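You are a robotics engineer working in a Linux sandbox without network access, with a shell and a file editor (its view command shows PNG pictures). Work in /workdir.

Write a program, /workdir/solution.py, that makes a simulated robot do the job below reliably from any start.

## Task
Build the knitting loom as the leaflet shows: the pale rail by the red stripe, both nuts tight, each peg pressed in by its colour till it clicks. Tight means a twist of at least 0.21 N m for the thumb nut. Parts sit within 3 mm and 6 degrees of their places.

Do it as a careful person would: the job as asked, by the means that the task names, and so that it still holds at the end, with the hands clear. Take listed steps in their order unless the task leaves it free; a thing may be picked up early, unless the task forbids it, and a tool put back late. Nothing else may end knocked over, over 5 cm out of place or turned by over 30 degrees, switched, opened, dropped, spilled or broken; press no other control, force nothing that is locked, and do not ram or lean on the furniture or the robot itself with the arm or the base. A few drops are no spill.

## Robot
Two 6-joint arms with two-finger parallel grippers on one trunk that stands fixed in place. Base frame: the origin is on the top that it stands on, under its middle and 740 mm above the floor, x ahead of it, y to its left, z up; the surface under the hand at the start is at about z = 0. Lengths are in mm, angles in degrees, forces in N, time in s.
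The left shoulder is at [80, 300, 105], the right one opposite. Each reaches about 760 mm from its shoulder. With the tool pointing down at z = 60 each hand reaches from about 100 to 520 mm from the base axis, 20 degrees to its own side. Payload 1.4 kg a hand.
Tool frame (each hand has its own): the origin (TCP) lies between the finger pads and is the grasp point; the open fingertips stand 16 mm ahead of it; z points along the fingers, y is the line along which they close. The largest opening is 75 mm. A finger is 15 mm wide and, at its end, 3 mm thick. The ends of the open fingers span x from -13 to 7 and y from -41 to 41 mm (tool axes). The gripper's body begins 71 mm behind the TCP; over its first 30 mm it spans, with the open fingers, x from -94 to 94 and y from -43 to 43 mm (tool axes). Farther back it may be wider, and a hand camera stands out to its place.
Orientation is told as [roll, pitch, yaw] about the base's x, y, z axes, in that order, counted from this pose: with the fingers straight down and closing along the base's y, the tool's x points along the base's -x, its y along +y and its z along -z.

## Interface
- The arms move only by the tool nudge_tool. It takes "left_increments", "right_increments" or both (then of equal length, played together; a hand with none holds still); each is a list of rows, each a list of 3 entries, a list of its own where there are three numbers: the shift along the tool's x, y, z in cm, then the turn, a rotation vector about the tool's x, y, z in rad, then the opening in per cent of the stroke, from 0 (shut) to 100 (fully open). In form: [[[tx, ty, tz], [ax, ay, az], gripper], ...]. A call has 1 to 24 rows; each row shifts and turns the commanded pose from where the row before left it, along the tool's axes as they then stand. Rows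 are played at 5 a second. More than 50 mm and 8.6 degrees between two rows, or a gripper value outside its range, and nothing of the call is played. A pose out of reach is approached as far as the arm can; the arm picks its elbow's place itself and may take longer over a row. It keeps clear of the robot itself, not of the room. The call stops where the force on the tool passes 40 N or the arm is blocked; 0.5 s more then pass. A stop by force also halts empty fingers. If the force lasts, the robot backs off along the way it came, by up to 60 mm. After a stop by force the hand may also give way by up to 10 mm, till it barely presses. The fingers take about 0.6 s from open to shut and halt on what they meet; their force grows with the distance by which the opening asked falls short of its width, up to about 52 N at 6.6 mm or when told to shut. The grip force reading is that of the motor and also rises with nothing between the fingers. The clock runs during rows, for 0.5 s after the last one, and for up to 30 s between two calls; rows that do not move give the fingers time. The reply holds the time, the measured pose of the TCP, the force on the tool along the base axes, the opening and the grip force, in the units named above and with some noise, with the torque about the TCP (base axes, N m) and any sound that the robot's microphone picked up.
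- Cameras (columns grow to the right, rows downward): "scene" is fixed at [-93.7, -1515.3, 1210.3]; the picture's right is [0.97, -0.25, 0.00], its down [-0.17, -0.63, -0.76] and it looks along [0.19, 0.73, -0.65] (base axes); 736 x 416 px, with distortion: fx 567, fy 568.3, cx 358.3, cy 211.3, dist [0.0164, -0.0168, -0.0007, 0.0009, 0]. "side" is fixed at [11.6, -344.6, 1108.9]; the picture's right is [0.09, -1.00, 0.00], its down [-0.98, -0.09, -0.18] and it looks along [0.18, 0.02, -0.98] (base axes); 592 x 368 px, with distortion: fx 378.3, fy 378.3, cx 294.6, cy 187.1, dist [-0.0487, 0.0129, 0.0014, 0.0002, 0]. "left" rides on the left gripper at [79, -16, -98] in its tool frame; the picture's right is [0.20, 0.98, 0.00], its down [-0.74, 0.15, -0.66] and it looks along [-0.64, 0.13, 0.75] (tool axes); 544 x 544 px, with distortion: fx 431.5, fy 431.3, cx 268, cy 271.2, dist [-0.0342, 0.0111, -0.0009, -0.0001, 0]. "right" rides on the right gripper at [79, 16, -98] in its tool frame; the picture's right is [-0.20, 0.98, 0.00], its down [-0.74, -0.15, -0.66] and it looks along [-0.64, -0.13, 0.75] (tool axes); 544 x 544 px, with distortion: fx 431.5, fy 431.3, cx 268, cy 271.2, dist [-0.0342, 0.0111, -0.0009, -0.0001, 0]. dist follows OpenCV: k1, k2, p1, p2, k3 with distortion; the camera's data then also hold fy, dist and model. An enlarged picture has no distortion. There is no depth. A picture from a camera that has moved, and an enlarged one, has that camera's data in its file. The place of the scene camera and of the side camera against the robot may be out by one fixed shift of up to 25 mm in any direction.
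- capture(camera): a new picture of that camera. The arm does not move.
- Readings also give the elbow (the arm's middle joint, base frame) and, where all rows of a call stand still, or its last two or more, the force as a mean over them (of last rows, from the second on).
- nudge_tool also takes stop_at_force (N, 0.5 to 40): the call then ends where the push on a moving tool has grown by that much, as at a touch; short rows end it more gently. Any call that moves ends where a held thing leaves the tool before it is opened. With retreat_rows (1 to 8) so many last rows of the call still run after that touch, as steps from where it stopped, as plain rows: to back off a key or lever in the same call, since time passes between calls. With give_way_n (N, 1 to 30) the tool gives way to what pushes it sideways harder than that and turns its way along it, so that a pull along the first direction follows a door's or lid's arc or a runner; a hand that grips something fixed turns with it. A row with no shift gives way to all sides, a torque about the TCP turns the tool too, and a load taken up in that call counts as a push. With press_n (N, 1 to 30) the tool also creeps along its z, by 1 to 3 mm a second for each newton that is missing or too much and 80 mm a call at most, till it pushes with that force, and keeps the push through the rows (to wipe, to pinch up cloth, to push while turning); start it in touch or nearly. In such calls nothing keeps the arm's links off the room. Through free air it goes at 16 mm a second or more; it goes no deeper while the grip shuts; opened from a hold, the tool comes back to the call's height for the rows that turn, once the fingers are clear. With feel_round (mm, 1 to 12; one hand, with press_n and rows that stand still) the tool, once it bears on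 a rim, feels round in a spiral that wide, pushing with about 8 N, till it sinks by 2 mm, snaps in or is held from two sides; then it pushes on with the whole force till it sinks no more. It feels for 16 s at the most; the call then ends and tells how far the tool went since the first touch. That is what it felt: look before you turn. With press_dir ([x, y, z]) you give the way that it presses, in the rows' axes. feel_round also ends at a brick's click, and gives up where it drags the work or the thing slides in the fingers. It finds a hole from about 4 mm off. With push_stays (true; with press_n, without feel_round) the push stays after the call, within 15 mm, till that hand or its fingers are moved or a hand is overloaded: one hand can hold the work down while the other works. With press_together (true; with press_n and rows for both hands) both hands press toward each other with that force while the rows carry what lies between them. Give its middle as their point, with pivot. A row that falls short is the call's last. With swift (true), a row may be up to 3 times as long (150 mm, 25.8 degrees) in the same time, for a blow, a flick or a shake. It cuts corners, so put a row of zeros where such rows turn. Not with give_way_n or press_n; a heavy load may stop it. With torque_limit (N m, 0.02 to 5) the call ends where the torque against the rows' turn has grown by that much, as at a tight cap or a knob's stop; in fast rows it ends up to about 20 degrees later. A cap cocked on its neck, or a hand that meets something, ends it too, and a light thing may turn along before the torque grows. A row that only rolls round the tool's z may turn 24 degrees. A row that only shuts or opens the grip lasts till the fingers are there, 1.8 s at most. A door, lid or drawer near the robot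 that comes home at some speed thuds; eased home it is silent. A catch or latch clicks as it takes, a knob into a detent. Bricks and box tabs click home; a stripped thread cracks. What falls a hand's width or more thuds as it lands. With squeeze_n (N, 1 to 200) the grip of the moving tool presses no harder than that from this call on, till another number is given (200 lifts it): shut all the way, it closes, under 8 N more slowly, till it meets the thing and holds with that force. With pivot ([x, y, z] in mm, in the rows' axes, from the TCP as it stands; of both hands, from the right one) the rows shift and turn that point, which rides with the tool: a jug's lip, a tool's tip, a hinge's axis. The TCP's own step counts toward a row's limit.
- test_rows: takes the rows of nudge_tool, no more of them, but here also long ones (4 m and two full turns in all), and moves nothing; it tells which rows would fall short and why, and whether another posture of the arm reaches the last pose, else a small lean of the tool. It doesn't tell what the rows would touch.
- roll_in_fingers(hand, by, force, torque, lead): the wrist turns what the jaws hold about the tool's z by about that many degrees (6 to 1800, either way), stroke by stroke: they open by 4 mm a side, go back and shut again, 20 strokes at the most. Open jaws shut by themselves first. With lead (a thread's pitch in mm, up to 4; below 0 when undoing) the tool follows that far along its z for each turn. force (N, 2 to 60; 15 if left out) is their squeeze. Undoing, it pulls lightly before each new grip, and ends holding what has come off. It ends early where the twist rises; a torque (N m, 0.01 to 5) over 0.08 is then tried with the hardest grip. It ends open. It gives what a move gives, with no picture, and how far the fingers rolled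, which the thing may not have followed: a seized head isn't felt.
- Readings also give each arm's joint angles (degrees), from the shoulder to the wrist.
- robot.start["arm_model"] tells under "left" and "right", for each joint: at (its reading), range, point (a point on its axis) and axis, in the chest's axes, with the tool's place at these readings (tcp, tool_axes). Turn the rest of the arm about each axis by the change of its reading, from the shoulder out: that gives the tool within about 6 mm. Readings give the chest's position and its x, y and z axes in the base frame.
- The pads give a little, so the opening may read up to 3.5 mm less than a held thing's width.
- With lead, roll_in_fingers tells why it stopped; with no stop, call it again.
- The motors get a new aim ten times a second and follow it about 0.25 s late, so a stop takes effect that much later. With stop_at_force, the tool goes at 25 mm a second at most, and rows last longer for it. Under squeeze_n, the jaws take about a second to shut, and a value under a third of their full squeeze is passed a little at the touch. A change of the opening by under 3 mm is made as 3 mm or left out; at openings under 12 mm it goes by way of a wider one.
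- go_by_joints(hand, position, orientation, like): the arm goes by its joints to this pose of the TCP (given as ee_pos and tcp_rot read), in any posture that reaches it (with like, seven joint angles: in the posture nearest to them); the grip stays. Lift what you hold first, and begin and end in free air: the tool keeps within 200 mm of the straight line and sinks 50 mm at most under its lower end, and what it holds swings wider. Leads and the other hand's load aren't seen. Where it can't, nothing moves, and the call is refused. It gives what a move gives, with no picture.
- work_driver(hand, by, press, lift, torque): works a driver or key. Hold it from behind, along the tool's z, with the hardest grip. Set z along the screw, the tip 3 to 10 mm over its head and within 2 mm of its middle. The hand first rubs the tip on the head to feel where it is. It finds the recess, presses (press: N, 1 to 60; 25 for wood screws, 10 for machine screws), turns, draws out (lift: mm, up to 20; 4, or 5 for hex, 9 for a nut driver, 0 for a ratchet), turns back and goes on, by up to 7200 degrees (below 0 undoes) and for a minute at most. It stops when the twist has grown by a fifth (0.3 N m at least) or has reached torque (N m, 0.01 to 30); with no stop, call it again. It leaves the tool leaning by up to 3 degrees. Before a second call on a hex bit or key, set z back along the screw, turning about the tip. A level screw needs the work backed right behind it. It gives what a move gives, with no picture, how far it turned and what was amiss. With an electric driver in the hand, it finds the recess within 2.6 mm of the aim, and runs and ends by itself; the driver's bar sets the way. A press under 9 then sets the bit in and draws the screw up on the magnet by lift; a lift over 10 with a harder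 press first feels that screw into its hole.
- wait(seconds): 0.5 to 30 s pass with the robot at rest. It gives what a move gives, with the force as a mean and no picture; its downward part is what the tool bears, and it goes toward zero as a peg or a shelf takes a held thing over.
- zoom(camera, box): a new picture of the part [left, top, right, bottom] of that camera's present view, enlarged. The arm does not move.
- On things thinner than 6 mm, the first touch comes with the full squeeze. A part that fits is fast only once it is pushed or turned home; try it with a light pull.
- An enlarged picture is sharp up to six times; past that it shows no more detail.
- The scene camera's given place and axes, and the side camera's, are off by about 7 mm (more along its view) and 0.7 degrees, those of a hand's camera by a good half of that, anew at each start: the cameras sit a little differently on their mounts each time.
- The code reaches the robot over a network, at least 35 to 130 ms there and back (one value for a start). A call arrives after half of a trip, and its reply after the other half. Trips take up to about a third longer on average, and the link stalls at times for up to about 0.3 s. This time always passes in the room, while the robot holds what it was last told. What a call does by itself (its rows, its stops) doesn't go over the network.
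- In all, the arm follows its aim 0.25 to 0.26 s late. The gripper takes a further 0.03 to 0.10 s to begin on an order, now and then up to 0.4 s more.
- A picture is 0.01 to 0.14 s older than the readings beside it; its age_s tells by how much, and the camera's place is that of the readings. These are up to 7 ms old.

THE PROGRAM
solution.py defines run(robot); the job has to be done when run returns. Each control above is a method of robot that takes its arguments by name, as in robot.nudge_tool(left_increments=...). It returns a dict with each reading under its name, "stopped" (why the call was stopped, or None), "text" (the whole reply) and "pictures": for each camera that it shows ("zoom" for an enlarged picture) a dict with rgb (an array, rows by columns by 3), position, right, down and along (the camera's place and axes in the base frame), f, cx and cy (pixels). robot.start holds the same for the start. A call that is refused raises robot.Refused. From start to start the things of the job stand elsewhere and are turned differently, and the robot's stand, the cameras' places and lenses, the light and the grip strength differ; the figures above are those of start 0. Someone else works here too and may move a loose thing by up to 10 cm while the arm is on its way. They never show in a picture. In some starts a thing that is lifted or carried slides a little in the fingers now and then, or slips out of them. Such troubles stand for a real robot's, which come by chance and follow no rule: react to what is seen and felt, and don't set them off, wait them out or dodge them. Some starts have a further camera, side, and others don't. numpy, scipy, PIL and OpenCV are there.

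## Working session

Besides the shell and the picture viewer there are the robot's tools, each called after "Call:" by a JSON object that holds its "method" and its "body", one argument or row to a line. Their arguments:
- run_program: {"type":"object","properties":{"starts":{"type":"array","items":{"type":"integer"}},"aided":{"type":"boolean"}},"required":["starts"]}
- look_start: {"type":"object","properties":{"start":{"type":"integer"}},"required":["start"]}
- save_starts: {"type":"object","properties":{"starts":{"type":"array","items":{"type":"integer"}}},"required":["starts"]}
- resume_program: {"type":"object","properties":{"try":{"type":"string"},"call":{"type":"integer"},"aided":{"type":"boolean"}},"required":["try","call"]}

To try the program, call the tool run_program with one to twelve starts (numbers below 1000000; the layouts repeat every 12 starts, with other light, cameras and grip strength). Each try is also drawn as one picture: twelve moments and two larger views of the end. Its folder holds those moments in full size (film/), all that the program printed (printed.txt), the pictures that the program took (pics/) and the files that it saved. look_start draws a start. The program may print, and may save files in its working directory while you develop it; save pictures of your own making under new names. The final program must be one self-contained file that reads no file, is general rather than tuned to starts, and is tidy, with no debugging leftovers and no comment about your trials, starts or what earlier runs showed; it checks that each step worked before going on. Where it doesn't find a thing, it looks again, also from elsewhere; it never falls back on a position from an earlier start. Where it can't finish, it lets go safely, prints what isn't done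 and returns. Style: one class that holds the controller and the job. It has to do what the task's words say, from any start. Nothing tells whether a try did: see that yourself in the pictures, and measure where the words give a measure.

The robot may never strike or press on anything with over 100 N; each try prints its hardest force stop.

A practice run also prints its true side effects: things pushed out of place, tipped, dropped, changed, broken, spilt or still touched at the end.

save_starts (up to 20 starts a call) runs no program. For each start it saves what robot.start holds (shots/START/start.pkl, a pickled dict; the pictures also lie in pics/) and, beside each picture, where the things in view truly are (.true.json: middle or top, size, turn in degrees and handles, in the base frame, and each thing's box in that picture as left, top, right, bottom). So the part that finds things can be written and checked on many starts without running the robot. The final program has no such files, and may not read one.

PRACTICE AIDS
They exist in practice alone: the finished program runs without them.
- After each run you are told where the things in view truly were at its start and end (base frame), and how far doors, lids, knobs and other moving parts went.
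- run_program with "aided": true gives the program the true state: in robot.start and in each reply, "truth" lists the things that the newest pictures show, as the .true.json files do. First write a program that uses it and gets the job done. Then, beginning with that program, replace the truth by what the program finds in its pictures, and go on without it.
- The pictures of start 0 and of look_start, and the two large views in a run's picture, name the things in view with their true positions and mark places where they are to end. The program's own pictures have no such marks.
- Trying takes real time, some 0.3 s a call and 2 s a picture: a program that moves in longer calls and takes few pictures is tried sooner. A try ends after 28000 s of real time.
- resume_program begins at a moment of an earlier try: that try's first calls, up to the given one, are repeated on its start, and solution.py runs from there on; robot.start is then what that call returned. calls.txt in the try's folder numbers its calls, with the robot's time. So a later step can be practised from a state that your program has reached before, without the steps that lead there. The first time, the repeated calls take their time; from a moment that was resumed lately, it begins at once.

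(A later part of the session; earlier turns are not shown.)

View /workdir/v/a.png

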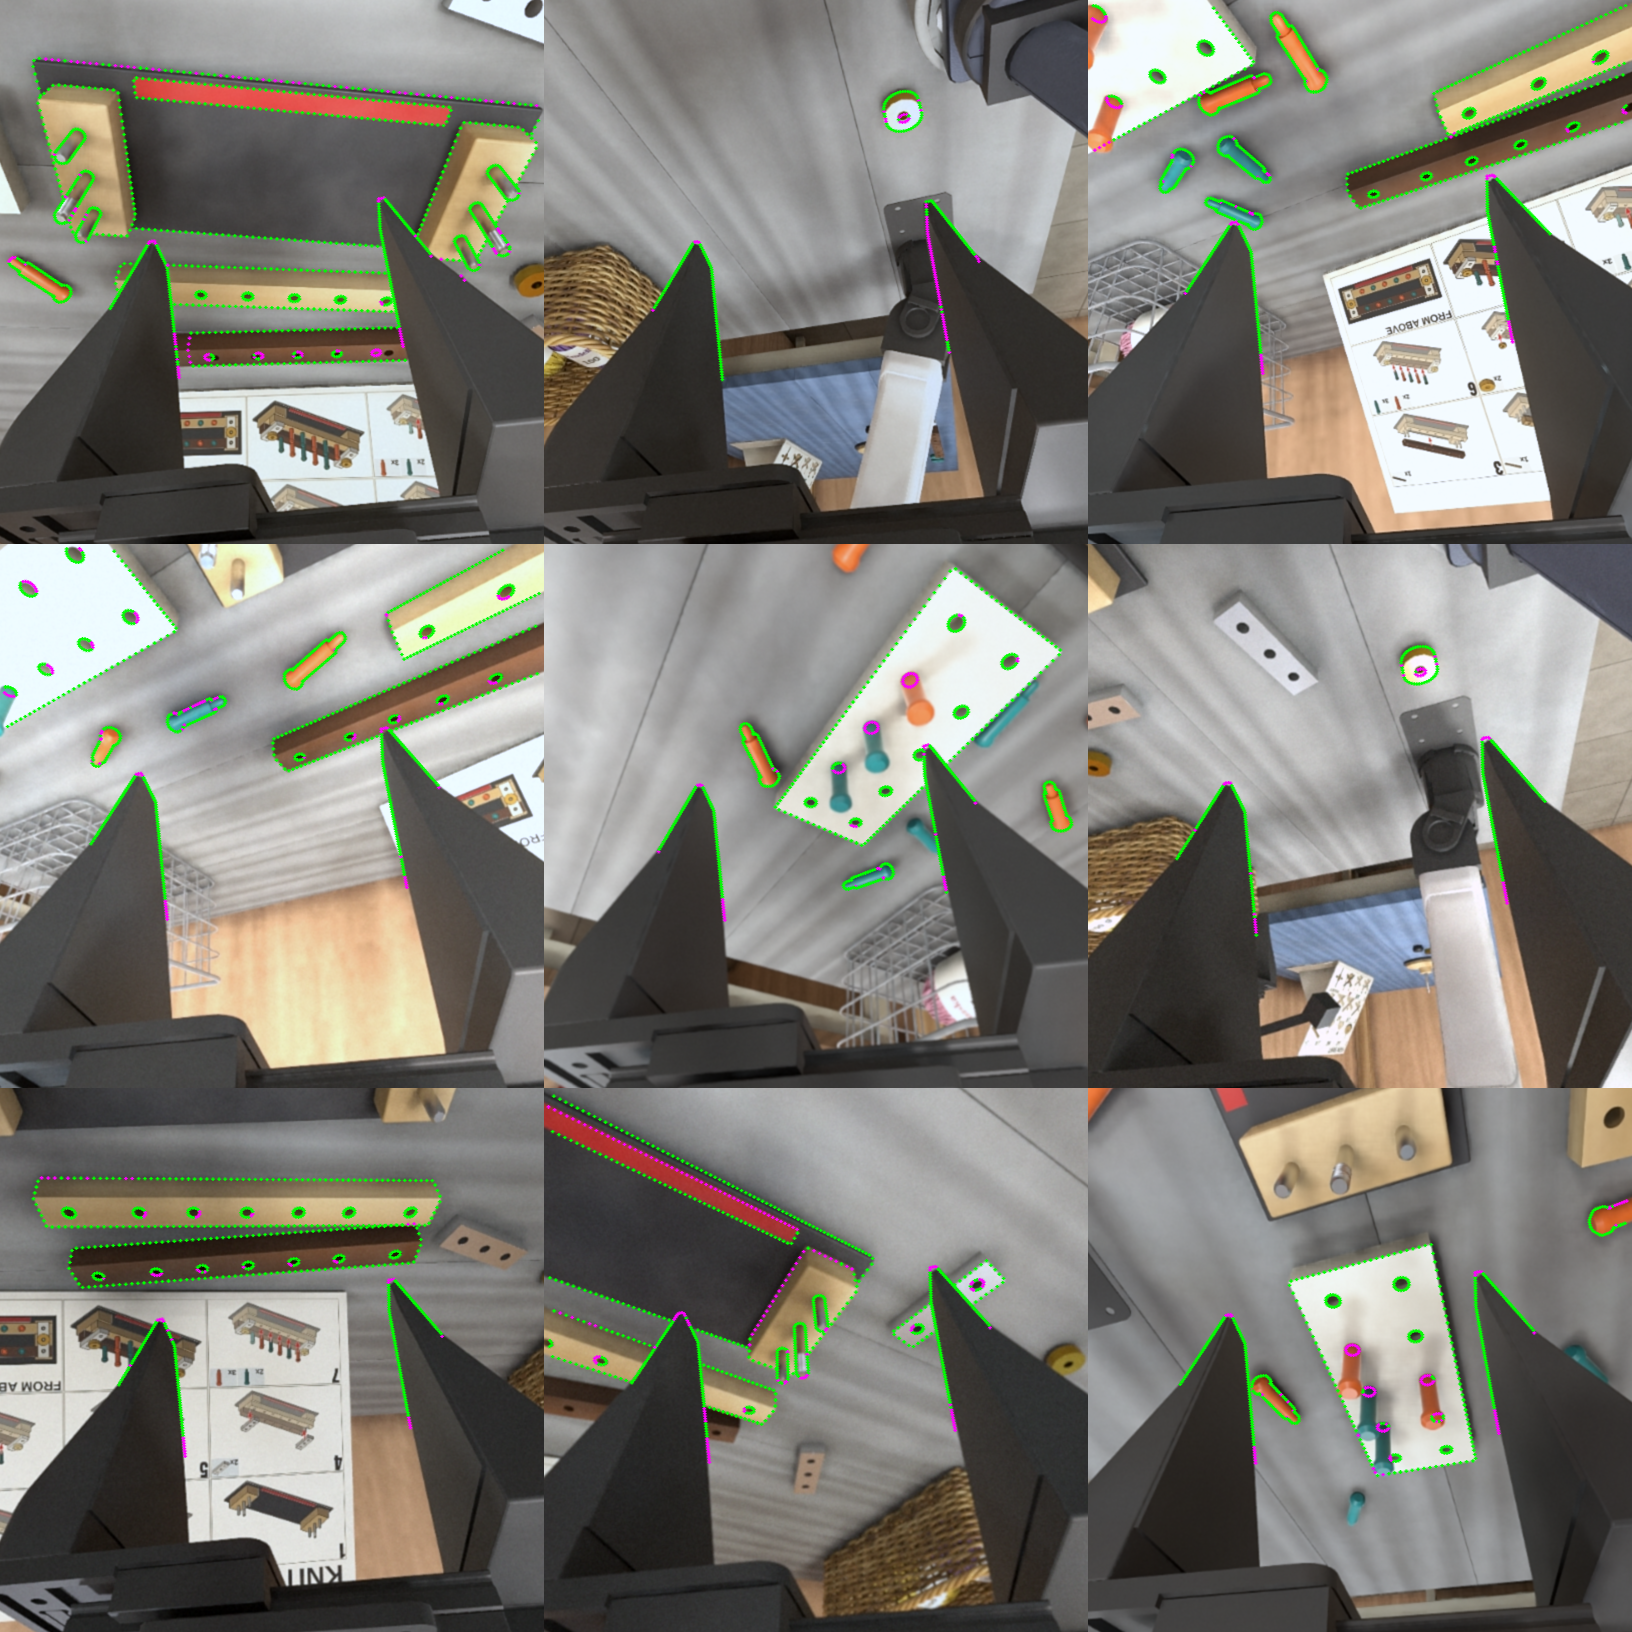

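```bash
cd /workdir && ls -la . src dev runs | head -120 && cat src/a_geo.py
```

```text
.:
total 52
drwxr-xr-x  9 agent agent 4096 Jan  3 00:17 .
drwxr-xr-x 22 root  root  4096 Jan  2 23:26 ..
drwxr-xr-x  2 agent agent 4096 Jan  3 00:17 dev
-rw-r--r--  1 agent agent  989 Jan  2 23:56 mont.py
drwxr-xr-x  2 agent agent 4096 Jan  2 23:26 pics
drwxr-xr-x 24 agent agent 4096 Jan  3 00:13 runs
drwxr-xr-x 22 agent agent 4096 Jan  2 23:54 shots
-rw-r--r--  1 agent agent 5238 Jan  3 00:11 solution.py
drwxr-xr-x  2 agent agent 4096 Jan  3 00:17 src
drwxr-xr-x  3 agent agent 4096 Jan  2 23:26 start0
-rw-r--r--  1 agent agent  638 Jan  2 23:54 truth.py
drwxr-xr-x  2 agent agent 4096 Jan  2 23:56 v

dev:
total 1296
drwxr-xr-x 2 agent agent   4096 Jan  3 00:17 .
drwxr-xr-x 9 agent agent   4096 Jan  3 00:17 ..
-rw-r--r-- 1 agent agent 383177 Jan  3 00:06 006_start14.fit
-rw-r--r-- 1 agent agent 242391 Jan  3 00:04 006_start14.pk
-rw-r--r-- 1 agent agent 377770 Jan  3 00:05 006_start2.fit
-rw-r--r-- 1 agent agent 241665 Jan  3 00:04 006_start2.pk
-rw-r--r-- 1 agent agent   2615 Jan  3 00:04 ana.py
-rw-r--r-- 1 agent agent    888 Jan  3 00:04 ba1.py
-rw-r--r-- 1 agent agent   6383 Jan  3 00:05 ba2.py
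-rw-r--r-- 1 agent agent    550 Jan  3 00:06 ba3.py
-rw-r--r-- 1 agent agent   2714 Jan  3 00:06 ba4.py
-rw-r--r-- 1 agent agent   4128 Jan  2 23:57 base.py
-rw-r--r-- 1 agent agent    917 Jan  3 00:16 col.py
-rw-r--r-- 1 agent agent   1048 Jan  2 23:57 e1.py
-rw-r--r-- 1 agent agent   1650 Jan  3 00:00 e2.py
-rw-r--r-- 1 agent agent   1193 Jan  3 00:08 e3.py
-rw-r--r-- 1 agent agent   1162 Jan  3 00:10 e4.py
-rw-r--r-- 1 agent agent   1110 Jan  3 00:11 e5.py
-rw-r--r-- 1 agent agent   1273 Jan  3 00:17 t1.py

runs:
total 96
drwxr-xr-x 24 agent agent 4096 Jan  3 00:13 .
drwxr-xr-x  9 agent agent 4096 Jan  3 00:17 ..
drwxr-xr-x  4 agent agent 4096 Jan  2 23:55 002_start0
drwxr-xr-x  4 agent agent 4096 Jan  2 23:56 003_start1
drwxr-xr-x  4 agent agent 4096 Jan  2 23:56 004_start1
drwxr-xr-x  4 agent agent 4096 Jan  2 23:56 004_start100
drwxr-xr-x  4 agent agent 4096 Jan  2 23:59 005_start2
drwxr-xr-x  4 agent agent 4096 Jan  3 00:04 006_start14
drwxr-xr-x  4 agent agent 4096 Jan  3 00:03 006_start2
drwxr-xr-x  4 agent agent 4096 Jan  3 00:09 007_start3
drwxr-xr-x  4 agent agent 4096 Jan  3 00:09 007_start7
drwxr-xr-x  4 agent agent 4096 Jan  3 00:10 008_start14
drwxr-xr-x  4 agent agent 4096 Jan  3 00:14 009_start0
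drwxr-xr-x  4 agent agent 4096 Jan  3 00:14 009_start1
drwxr-xr-x  4 agent agent 4096 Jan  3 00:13 009_start10
drwxr-xr-x  4 agent agent 4096 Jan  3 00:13 009_start11
drwxr-xr-x  4 agent agent 4096 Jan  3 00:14 009_start26
drwxr-xr-x  4 agent agent 4096 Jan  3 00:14 009_start3
drwxr-xr-x  4 agent agent 4096 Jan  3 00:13 009_start4
drwxr-xr-x  4 agent agent 4096 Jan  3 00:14 009_start5
drwxr-xr-x  4 agent agent 4096 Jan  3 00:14 009_start6
drwxr-xr-x  4 agent agent 4096 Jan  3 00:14 009_start7
drwxr-xr-x  4 agent agent 4096 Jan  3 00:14 009_start8
drwxr-xr-x  4 agent agent 4096 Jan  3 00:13 009_start9

src:
total 32
drwxr-xr-x 2 agent agent  4096 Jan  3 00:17 .
drwxr-xr-x 9 agent agent  4096 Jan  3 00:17 ..
-rw-r--r-- 1 agent agent  7992 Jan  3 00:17 a_geo.py
-rw-r--r-- 1 agent agent 15571 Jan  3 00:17 b_vis.py
"""Builds the knitting loom with the right arm, guided by that hand's camera.

Lengths are in mm, joint angles in degrees and poses are 4 x 4 matrices. The world frame has the
table top at z = 0 and keeps the arm's foot where the arm model puts it.
"""
from itertools import combinations, permutations, product
from types import SimpleNamespace as Record

import cv2
import numpy as np
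from scipy.spatial import ConvexHull
from scipy.spatial.transform import Rotation

norm = np.linalg.norm
EX, EY, EZ = np.eye(3)
DOWN = np.diag([-1.0, 1.0, -1.0])


# ---------------------------------------------------------------- poses

def turn(vector):
    """The rotation matrix of a rotation vector in radians."""
    return cv2.Rodrigues(np.asarray(vector, float))[0]


def turn_about(axis, degrees):
    return turn(np.radians(degrees) * axis)


def turn_vector(matrix):
    return Rotation.from_matrix(matrix).as_rotvec()


def pose(rotation=np.eye(3), at=(0, 0, 0)):
    result = np.eye(4)
    result[:3, :3], result[:3, 3] = rotation, at
    return result


def inverse(frame):
    return pose(frame[:3, :3].T, -frame[:3, :3].T @ frame[:3, 3])


def place(frame, points):
    return np.asarray(points, float) @ frame[:3, :3].T + frame[:3, 3]


def shifted(frame, by):
    return pose(frame[:3, :3], frame[:3, 3] + by)


def twisted(frame, twist):
    """The frame shifted by twist[:3] and turned about its own origin by twist[3:]."""
    return pose(turn(twist[3:]) @ frame[:3, :3], frame[:3, 3] + twist[:3])


def twist_between(start, end):
    return np.r_[end[:3, 3] - start[:3, 3], turn_vector(end[:3, :3] @ start[:3, :3].T)]


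def level(at, heading):
    """An upright frame with its x axis at this heading in degrees."""
    return pose(turn_about(EZ, heading), at)


def heading_of(vector):
    return np.degrees(np.arctan2(vector[1], vector[0]))


def wrapped(angle, period=360):
    return (angle + period / 2) % period - period / 2


def unit(vector):
    return vector / norm(vector, axis=-1, keepdims=True)


def spread(across, up, tilt, spin):
    """How unsure a pose is: each column is a twist of one standard deviation."""
    return np.diag([across, across, up, *np.radians([tilt, tilt, spin])])


# ---------------------------------------------------------------- the kit and the hand

PLATE_TOP, BLOCK_TOP, PIN_TOP, STUD_TOP = 8, 34, 64, 82
PIN_X, PIN_Y = 130, 28
PEG_LENGTH, PEG_SPIGOT, PEG_HEAD = 56, 12, 51
PEG_PLACES = (-80, -40, 0, 40, 80)
PEGS, RAILS = ("orange", "teal"), ("pale", "dark")
HEIGHT = {"pale": 22, "dark": 22, "bar": 14, "nut": 15, "holder": 18}
HOLES = {"pale": [(x, 0) for x in (-PIN_X, *PEG_PLACES, PIN_X)],
         "dark": [(x, 0) for x in (-PIN_X, *PEG_PLACES, PIN_X)],
         "bar": [(-PIN_Y, 0), (0, 0), (PIN_Y, 0)],
         "nut": [(0, 0)],
         "holder": list(product((-84, -42, 0, 42, 84), (-22.5, 22.5)))}
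COUNT = {"stand": 1, "holder": 1, "pale": 1, "dark": 1, "bar": 2, "nut": 2, "orange": 5, "teal": 5}


def solid(points, stuff, traced=True):
    """A convex piece of a thing; the outline of a traced one is looked for in pictures."""
    points = np.array(list(points), float)
    middle = (points.min(0) + points.max(0)) / 2
    planes = np.unique(ConvexHull(points).equations.round(6), axis=0)
    return Record(points=points, planes=planes, stuff=stuff, traced=traced, middle=middle,
                  radius=norm(points - middle, axis=1).max())


def box(xs, ys, zs, stuff, traced=True, rounding=0.0):
    corners = np.array(list(product(xs, ys, zs)), float)
    if rounding:
        corners -= rounding * np.sign(corners - corners.mean(0))
        ball = unit(np.array([d for d in product((-2.0, -1, 0, 1, 2), repeat=3) if any(d)]))
        corners = (corners[:, None] + rounding * ball).reshape(-1, 3)
        corners = corners[ConvexHull(corners).vertices]
    return solid(corners, stuff, traced)


def lathe(profile, stuff, x=0.0, y=0.0, sides=32):
    """A turned piece round an upright axis, from pairs of height and radius."""
    angles = np.linspace(0, 2 * np.pi, sides, endpoint=False)
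    return solid([(x + r * np.cos(a), y + r * np.sin(a), z) for z, r in profile for a in angles], stuff)


def drilled(kind, length, width, stuff, bore):
    """A slab with holes. Of a grey or white one, only the top stands out against the table."""
    xs, ys, top = (-length / 2, length / 2), (-width / 2, width / 2), HEIGHT[kind]
    pieces = [box(xs, ys, (0, top), stuff)] if kind in RAILS else [
        box(xs, ys, (0, top - 0.1), "flank", traced=False), box(xs, ys, (top - 0.1, top), stuff)]
    return pieces + [lathe([(top, bore), (top + 0.02, bore)], "hole", x, y) for x, y in HOLES[kind]]


def stand_shape():
    pieces = [box((-160, 160), (-60, 60), (0, PLATE_TOP), "black", rounding=2),
              box((-100, 100), (-56, -44), (PLATE_TOP, PLATE_TOP + 0.1), "red")]
    for x in (-PIN_X, PIN_X):
        pieces.append(box((x - 20, x + 20), (-48, 48), (PLATE_TOP, BLOCK_TOP), "pale", rounding=2))
        for y, top in ((-PIN_Y, PIN_TOP), (0, STUD_TOP), (PIN_Y, PIN_TOP)):
            pieces.append(lathe([(BLOCK_TOP, 4), (top - 2.5, 4), (top, 2.8)], "steel", x, y))
    return pieces


def peg_shape(colour):
    return [lathe([(0, 2.6), (2.5, 4), (PEG_SPIGOT, 4)], colour), lathe([(PEG_SPIGOT, 6), (46, 6)], colour),
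            lathe([(46, 6), (49, 8), (53, 8), (PEG_LENGTH, 5)], colour)]


def hand_shape(opening):
    """The fingers and their slides in the tool frame."""
    tip = [(7, 16, 0, 1.7), (-5, 16, 0, 1.7), (7, -14, 0, 7.5), (-30, -14, 0, 7.5)]
    root = tip[2:] + [(7, -54, 2, 23), (7, -66, 2, 23), (-90, -52, 2, 23), (-90, -66, 2, 23)]
    pieces = [solid([(x, side * (opening / 2 + y), z) for x, z, *ys in outline for y in ys], "finger", outline is tip)
              for side in (-1, 1) for outline in (tip, root)]
    half = max(43, opening / 2 + 23)
    return pieces + [box((-94, 8), (-half, half), (-88, -61), "finger", traced=False)]


SHAPES = {"stand": stand_shape(),
          "holder": drilled("holder", 210, 90, "white", 4.7),
          "pale": drilled("pale", 300, 26, "pale", 4.5),
          "dark": drilled("dark", 300, 26, "dark", 4.5),
          "bar": drilled("bar", 88, 26, "steel", 4.8),
          "nut": [lathe([(0, 14.9), (15, 14.9)], "brass"), lathe([(15, 4.4), (15.02, 4.4)], "hole")],
          "orange": peg_shape("orange"),
          "teal": peg_shape("teal")}


def thing(kind, frame, shape=None):
    return Record(kind=kind, pose=frame, shape=shape or SHAPES[kind], seat=None)


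def lying_peg(middle, heading, floor=0.0):
    """The pose of a peg that rests on its head and shoulder, with the head toward this heading."""
    rotation = turn_about(EZ, heading) @ turn_about(EY, 87)
    return pose(rotation, np.r_[middle[:2], floor + 6.85] - rotation[:, 2] * PEG_LENGTH / 2)


def middle_of(item):
    return place(item.pose, EZ * (PEG_LENGTH if item.kind in PEGS else HEIGHT.get(item.kind, 0)) / 2)


def first_hits(eye, rays, things):
    """For each ray: the depth and the stuff of the first piece that it meets, and that thing's number."""
    depth, owner = np.full(len(rays), np.inf), np.full(len(rays), -1)
    stuff = np.full(len(rays), "table", object)
    for number, item in enumerate(things):
        start, ways = place(inverse(item.pose), eye), rays @ item.pose[:3, :3]
        directions = unit(ways)
        for piece in item.shape:
            offset = piece.middle - start
            near = np.flatnonzero(offset @ offset - (directions @ offset) ** 2 < piece.radius ** 2)
            if not len(near):
                continue
            rate = ways[near] @ piece.planes[:, :3].T + 1e-12
            reach = -(piece.planes[:, :3] @ start + piece.planes[:, 3]) / rate
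            enter = np.where(rate < 0, reach, 0).max(1)
            hit = (enter < np.where(rate > 0, reach, np.inf).min(1)) & (enter < depth[near])
            depth[near[hit]], stuff[near[hit]], owner[near[hit]] = enter[hit], piece.stuff, number
    return depth, stuff, owner
```

```bash
cd /workdir && cat src/b_vis.py
```

```text
# ---------------------------------------------------------------- pictures

COLOURS = {"red": ((-12, 10), (0.22, 2), (0.2, 2)),
           "orange": ((10, 31), (0.36, 2), (0.27, 2)),
           "dark": ((12, 30), (0.2, 0.66), (0.02, 0.28)),
           "pale": ((29, 85), (0.15, 0.6), (0.08, 2)),
           "brass": ((31, 62), (0.52, 2), (0.1, 2)),
           "teal": ((135, 195), (0.22, 2), (0.05, 2))}


def grey_of(rgb):
    """The colour cast of a picture, from its pixels of bare table."""
    pixels = cv2.blur(rgb[:200], (3, 3)).reshape(-1, 3)[::7].astype(float)
    top = pixels.max(1)
    pixels = pixels[(np.ptp(pixels, axis=1) < 0.27 * top) & (top > 60) & (top < 235)]
    return np.median(pixels / pixels.mean(1, keepdims=True), axis=0) if len(pixels) > 100 else np.ones(3)


def developed(picture, grey):
    """A picture without lens distortion and colour cast."""
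    f, centre, rgb = picture["f"], np.array([picture["cx"], picture["cy"]]), picture["rgb"]
    ideal = np.array([[f, 0, centre[0]], [0, f, centre[1]], [0, 0, 1]])
    lens = ideal.copy()
    lens[1, 1] = picture.get("fy", f)
    maps = cv2.initUndistortRectifyMap(lens, np.array(picture.get("dist", np.zeros(5)), float), None, ideal,
                                       rgb.shape[1::-1], cv2.CV_32FC1)
    smooth = cv2.GaussianBlur((rgb / (255 * grey)).astype(np.float32), (0, 0), 0.6)
    return Record(rgb=cv2.remap(smooth, *maps, cv2.INTER_CUBIC, borderMode=cv2.BORDER_REPLICATE), f=f, centre=centre)


def likeness(colours, stuff):
    """How much each colour of a two-dimensional array looks like this stuff, from 0 to 1."""
    hue, saturation, value = cv2.split(cv2.cvtColor(np.maximum(colours, 1e-3), cv2.COLOR_RGB2HSV))
    result = 1.0
    for measure, (low, high), soft in zip((wrapped(hue - 90) + 90, saturation, saturation * value),
                                          COLOURS[stuff], (6, 0.1, 0.06)):
        result = np.minimum(result, np.clip(0.5 + np.minimum(measure - low, high - measure) / soft, 0, 1))
    return result


def project(view, points):
    local = place(inverse(view.camera), points)
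    return view.centre + view.f * local[..., :2] / np.maximum(local[..., 2:], 1)


def rays_through(view, pixels):
    return np.c_[(pixels - view.centre) / view.f, np.ones(len(pixels))] @ view.camera[:3, :3].T


def at_height(view, pixels, height):
    """Where the rays through these pixels meet a level plane."""
    eye, rays = view.camera[:3, 3], rays_through(view, pixels)
    return eye + rays * ((height - eye[2]) / np.minimum(rays[:, 2:], -1e-3))


def in_picture(view, pixels, margin=4):
    return ((pixels > margin) & (pixels < np.array(view.rgb.shape[1::-1]) - 1 - margin)).all(-1)


def colours_at(view, pixels):
    return cv2.remap(view.rgb, pixels.astype(np.float32), None, cv2.INTER_LINEAR, borderMode=cv2.BORDER_REPLICATE)


def rim_of(view, corners, spacing):
    """Evenly spaced points on the outline of a convex piece, and their outward normals in the picture."""
    pixels = project(view, corners)
    ring = cv2.convexHull(pixels.astype(np.float32), returnPoints=False)[:, 0]
    ring = np.r_[ring, ring[0]]
    sides = np.diff(pixels[ring], axis=0)
    run = np.r_[0, np.cumsum(norm(sides, axis=1) + 1e-9)]
    count = int(np.clip(run[-1] / spacing, 10, 600))
    steps = np.interp((np.arange(count) + 0.5) / count * run[-1], run, np.arange(len(run)))
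    side, part = steps.astype(int), steps[:, None] % 1
    return corners[ring[side]] * (1 - part) + corners[ring[side + 1]] * part, unit(sides[side][:, ::-1] * (1, -1))


def outline(view, item, others):
    """The points of a thing's outline that should show in a view, with their normals and stuff."""
    points, normals, stuff = [np.zeros((0, 3))], [np.zeros((0, 2))], []
    for piece in item.shape:
        corners = place(item.pose, piece.points)
        ahead = place(inverse(view.camera), corners)[:, 2]
        if piece.traced and ahead.min() < 30 < ahead.max() and len(corners) == 8:
            cuts = [corners[a] + (corners[b] - corners[a]) * (30 - ahead[a]) / (ahead[b] - ahead[a])
                    for a, b in product(np.flatnonzero(ahead < 30), np.flatnonzero(ahead > 30))]
            corners = np.vstack([corners[ahead > 30], cuts])
        elif not piece.traced or ahead.min() < 5:
            continue
        rim, outward = rim_of(view, corners, 2.5 if piece.radius < 40 else 6)
        points.append(rim)
        normals.append(outward)
        stuff += [piece.stuff] * len(rim)
    points, normals, stuff = np.vstack(points), np.vstack(normals), np.array(stuff, object)
    keep = in_picture(view, project(view, points))
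    points, normals, stuff = points[keep], normals[keep], stuff[keep]
    pixels, depth = project(view, points), place(inverse(view.camera), points)[:, 2]
    rays = rays_through(view, np.vstack([pixels - 1.2 * normals, pixels + 2.5 * normals]))
    far, met, owner = (np.split(a, 2) for a in first_hits(view.camera[:3, 3], rays, [item, *others]))
    keep = ((owner[0] == 0) & (met[0] == stuff) & (met[1] != stuff) & (far[0] > depth - 8)
            & (far[1] > depth - np.where(owner[1] == 0, 6, 3)))
    return points[keep], normals[keep], stuff[keep]


def edge_strength(view, pixels, normals, stuff, reach):
    """Along each normal, in half pixels: the colour change, and how much it looks like this stuff's edge."""
    offsets = np.arange(-reach - 2.5, reach + 2.6, 0.5)
    colours = colours_at(view, pixels[:, None] + offsets[:, None] * normals[:, None])
    tones = np.sqrt(np.maximum(colours, 0))
    change = norm(tones[:, 6:-4] - tones[:, 4:-6], axis=2)
    brighter = (tones[:, 8:-2] - tones[:, 2:-8]).mean(2)
    gate = np.ones_like(change)
    for name in set(stuff):
        rows = stuff == name
        if name in COLOURS:
            like = likeness(colours[rows], name)
            inside = like[:, 1:-9]
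            if name in ("brass", "pale"):
                inside = np.maximum(inside, (colours[rows, 1:-9, 1] > 0.85) & (brighter[rows] < 0))
            gate[rows] = inside * (1 - 0.9 * like[:, 10:])
        elif name != "steel":
            gate[rows] = (brighter[rows] < 0) == (name == "white")
    return offsets[5:-5], change, gate * change ** 2 / (change ** 2 + 0.035 ** 2)


def edge_rates(view, points, normals, origin):
    """How far each outline point moves along its normal, in pixels, for a twist about origin."""
    local = place(inverse(view.camera), points)
    rate = np.c_[normals, -(normals * local[:, :2]).sum(1) / local[:, 2]] * view.f / local[:, 2:]
    rate = rate @ view.camera[:3, :3].T
    return np.c_[rate, np.cross(points - origin, rate)]


def search_pose(view, item, others, doubt):
    """Tries many poses at once and gives the best step, in standard deviations of the doubt."""
    points, normals, stuff = outline(view, item, others)
    if len(points) < 12:
        return np.zeros(6)
    rates = edge_rates(view, points, normals, item.pose[:3, 3]) @ doubt
    reach = int(np.clip(3 * norm(rates, axis=1).max(), 4, 60))
    strength = edge_strength(view, project(view, points), normals, stuff, reach)[2]
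    dice, rows = np.random.default_rng(0), np.arange(len(points))
    steps = np.vstack([np.zeros(6), 1.2 * dice.normal(size=(500, 6))])
    for blur in np.geomspace(max(reach / 3, 2), 1.5, 5):
        wide = cv2.GaussianBlur(cv2.dilate(strength, np.ones((1, int(blur) | 1))), (0, 1), blur)
        columns = np.clip(np.rint(2 * (steps @ rates.T + reach)).astype(int), 0, 4 * reach)
        score = wide[rows, columns].mean(1) - 0.002 * (steps ** 2).sum(1)
        best = steps[np.argsort(-score)[:25]]
        steps = np.vstack([best, best[dice.integers(8, size=300)]
                           + dice.normal(size=(300, 25)) @ (best - best.mean(0)) / 7])
    return steps[0]


def fit(view, item, others, doubt):
    """Moves a thing's outline onto the edges in a view.

    Gives the pose, what the edges tell of it (an information matrix), how many outline points
    should show and the share of them that lie on an edge.
    """
    trial = thing(item.kind, item.pose, item.shape)
    step = search_pose(view, trial, others, doubt)
    for reach, tolerance in ((5, 1.5), (3, 0.8), (3, 0.5)):
        trial.pose = twisted(item.pose, doubt @ step)
        points, normals, stuff = outline(view, trial, others)
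        if len(points) < 12:
            return Record(pose=item.pose, information=np.zeros((6, 6)), count=0, share=0.0)
        offsets, change, strength = edge_strength(view, project(view, points), normals, stuff, reach)
        peaks = (change >= np.roll(change, 1, 1)) & (change >= np.roll(change, -1, 1))
        rows, peak = np.arange(len(points)), (strength * peaks * change ** 0.3 / (1 + (offsets / reach) ** 2)).argmax(1)
        mass = np.maximum(change - 0.6 * change[rows, peak, None], 0) * (abs(offsets - offsets[peak, None]) < 1.6) + 1e-9
        gaps, found = mass @ offsets / mass.sum(1), (strength * peaks)[rows, peak] > 0.25
        rates = edge_rates(view, points, normals, trial.pose[:3, 3])
        scaled, before = rates @ doubt, step
        for _ in range(4):
            misses = gaps - scaled @ (step - before)
            weights = found / (1 + (misses / tolerance) ** 2) ** 2 / 0.6 ** 2
            step = step + np.linalg.solve(scaled.T * weights @ scaled + np.eye(6), scaled.T @ (weights * misses) - step)
    good = found & (abs(misses) < 1.2)
    return Record(pose=twisted(item.pose, doubt @ step), information=rates.T * weights @ rates,
                  count=len(points), share=good.mean(), points=points, good=good, stuff=stuff, misses=misses, normals=normals)


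def holes_in(view):
    """The rims of dark oval spots, as arrays of pixels."""
    red, rims = cv2.GaussianBlur(view.rgb[..., 0], (0, 0), 0.7), []
    for size, darkness in product((17, 41), (0.8, 0.62)):
        dark = red < darkness * cv2.morphologyEx(red, cv2.MORPH_CLOSE, np.ones((size, size)))
        for contour in cv2.findContours(dark.astype(np.uint8), cv2.RETR_LIST, cv2.CHAIN_APPROX_NONE)[0]:
            if not 12 <= len(contour) <= 150 or cv2.contourArea(contour, True) > 0:
                continue
            middle, axes, angle = cv2.fitEllipse(contour)
            oval = abs(cv2.contourArea(contour) / (np.pi / 4 * axes[0] * axes[1] + 1e-6) - 1) < 0.08
            if oval and axes[0] > 2.5 and all(norm(rim.mean(0) - middle) > 5 for rim in rims):
                around = np.linspace(0, 2 * np.pi, 16, endpoint=False)
                rim = np.c_[np.cos(around), np.sin(around)] * (np.array(axes) + 1) / 2
                rims.append(middle + rim @ turn_about(EZ, angle)[:2, :2].T)
    return rims


def patches_of(view, stuff, height, least):
    """Patches of this stuff with at least that area in square mm, as points on a level plane."""
    mask = cv2.morphologyEx((likeness(view.rgb, stuff) > 0.5).astype(np.uint8), cv2.MORPH_OPEN, np.ones((3, 3)))
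    count, labels, stats, _ = cv2.connectedComponentsWithStats(mask)
    for label in range(1, count):
        if stats[label, cv2.CC_STAT_AREA] >= 60:
            points = at_height(view, np.argwhere(labels == label)[:, ::-1], height)
            distance = norm(points.mean(0) - view.camera[:3, 3])
            if distance < 600 and len(points) * (distance / view.f) ** 2 > least:
                yield points[::1 + len(points) // 1500]


def stand_guesses(view):
    """Poses of the stand that agree with a red stripe in the view."""
    for points in patches_of(view, "red", PLATE_TOP, 600):
        middle = points.mean(0)
        along = np.linalg.svd(points - middle, full_matrices=False)[2][0]
        run = (points - middle) @ along
        for way, slide in product((along, -along), (run.max() - 100, run.min() + 100)):
            yield level(middle + slide * along + 50 * np.cross(EZ, way) - PLATE_TOP * EZ, heading_of(way))


def peg_guesses(view, colour, floor):
    """Poses of lying pegs that agree with the patches of their colour."""
    for points in patches_of(view, colour, floor + 7, 120):
        for _ in range(3):
            if len(points) < 40:
                break
            lanes = []
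            for heading in range(0, 180, 6):
                across = points @ turn_about(EZ, heading)[:, 1]
                lanes += [(abs(across - offset) < 6.5, heading) for offset in np.arange(across.min(), across.max(), 2)]
            inside = max(lanes, key=lambda lane: lane[0].sum())[0]
            middle = points[inside].mean(0)
            along, across = np.linalg.svd(points[inside] - middle, full_matrices=False)[2][:2]
            run = (points[inside] - middle) @ along
            ends = (run.max() - 30, run.min() + 30)
            for way, slide in product((along, -along), ends if abs(ends[0] - ends[1]) > 8 else [np.mean(ends)]):
                yield lying_peg(middle + slide * along, heading_of(way), floor)
            points = points[abs((points - middle) @ across) > 11]


def drilled_guesses(view, kind, floor):
    """Poses of a rail, bar, nut or the holder that put its holes on holes in the view."""
    spots = []
    for rim in view.holes:
        points = at_height(view, rim, floor + HEIGHT[kind])
        radii = norm(points - points.mean(0), axis=1)
        around = colours_at(view, (rim.mean(0) + 1.7 * (rim - rim.mean(0)))[None])
        wood = {name: likeness(around, name).mean() for name in RAILS}
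        suits = wood[kind] > 0.3 if kind in RAILS else kind == "nut" or max(wood.values()) < 0.8
        if suits and 3 < radii.min() and radii.max() < 7 and norm(points[0] - view.camera[:3, 3]) < 560:
            spots.append(points.mean(0) - HEIGHT[kind] * EZ)
    if kind == "nut":
        return [level(spot, 0) for spot in spots]
    model, guesses = np.array([(x, y, 0.0) for x, y in HOLES[kind]]), []
    for (a, b), (c, d) in product(combinations(spots, 2), permutations(model, 2)):
        if norm(d - c) < 100 and abs(norm(b - a) / norm(d - c) - 1) < 0.06:
            guess = level((a + b) / 2, heading_of(b - a) - heading_of(d - c)) @ pose(at=-(c + d) / 2)
            gaps = norm(place(guess, model)[:, None] - np.array(spots), axis=2).min(1)
            guesses.append((np.maximum(1 - (gaps / 6) ** 2, 0).sum(), guess))
    kept = []
    for votes, guess in sorted(guesses, key=lambda entry: -entry[0]):
        rivals = [(more, norm(other[:3, 3] - guess[:3, 3])) for more, other in kept]
        if not any(gap < 10 or (gap < SHAPES[kind][0].radius and more > votes + 0.8) for more, gap in rivals):
            kept.append((votes, guess))
    return [guess for _, guess in kept[:12]]


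def detect(view, kind, others, doubt, floor=0.0):
    """The fits of all things of this kind that show clearly in a view and rest on this floor."""
    if kind == "stand":
        guesses = stand_guesses(view)
    elif kind in PEGS:
        guesses = peg_guesses(view, kind, floor)
    else:
        guesses = drilled_guesses(view, kind, floor)
    fits = [fit(view, thing(kind, guess), others, doubt) for guess in guesses]
    fits = sorted((f for f in fits if f.count >= 40 and f.share > 0.65), key=lambda f: f.count * (0.6 - f.share))
    room, found = 12 if kind in PEGS else SHAPES[kind][0].radius, []
    while fits:
        best = fits.pop(0)
        gaps = [norm(middle_of(thing(kind, f.pose)) - middle_of(thing(kind, best.pose))) for f in fits]
        if not any(12 < gap < room and f.count * (f.share - 0.6) > 0.93 * best.count * (best.share - 0.6)
                   for f, gap in zip(fits, gaps)):
            found.append(best)
        fits = [f for f, gap in zip(fits, gaps) if gap > room]
    return found
```

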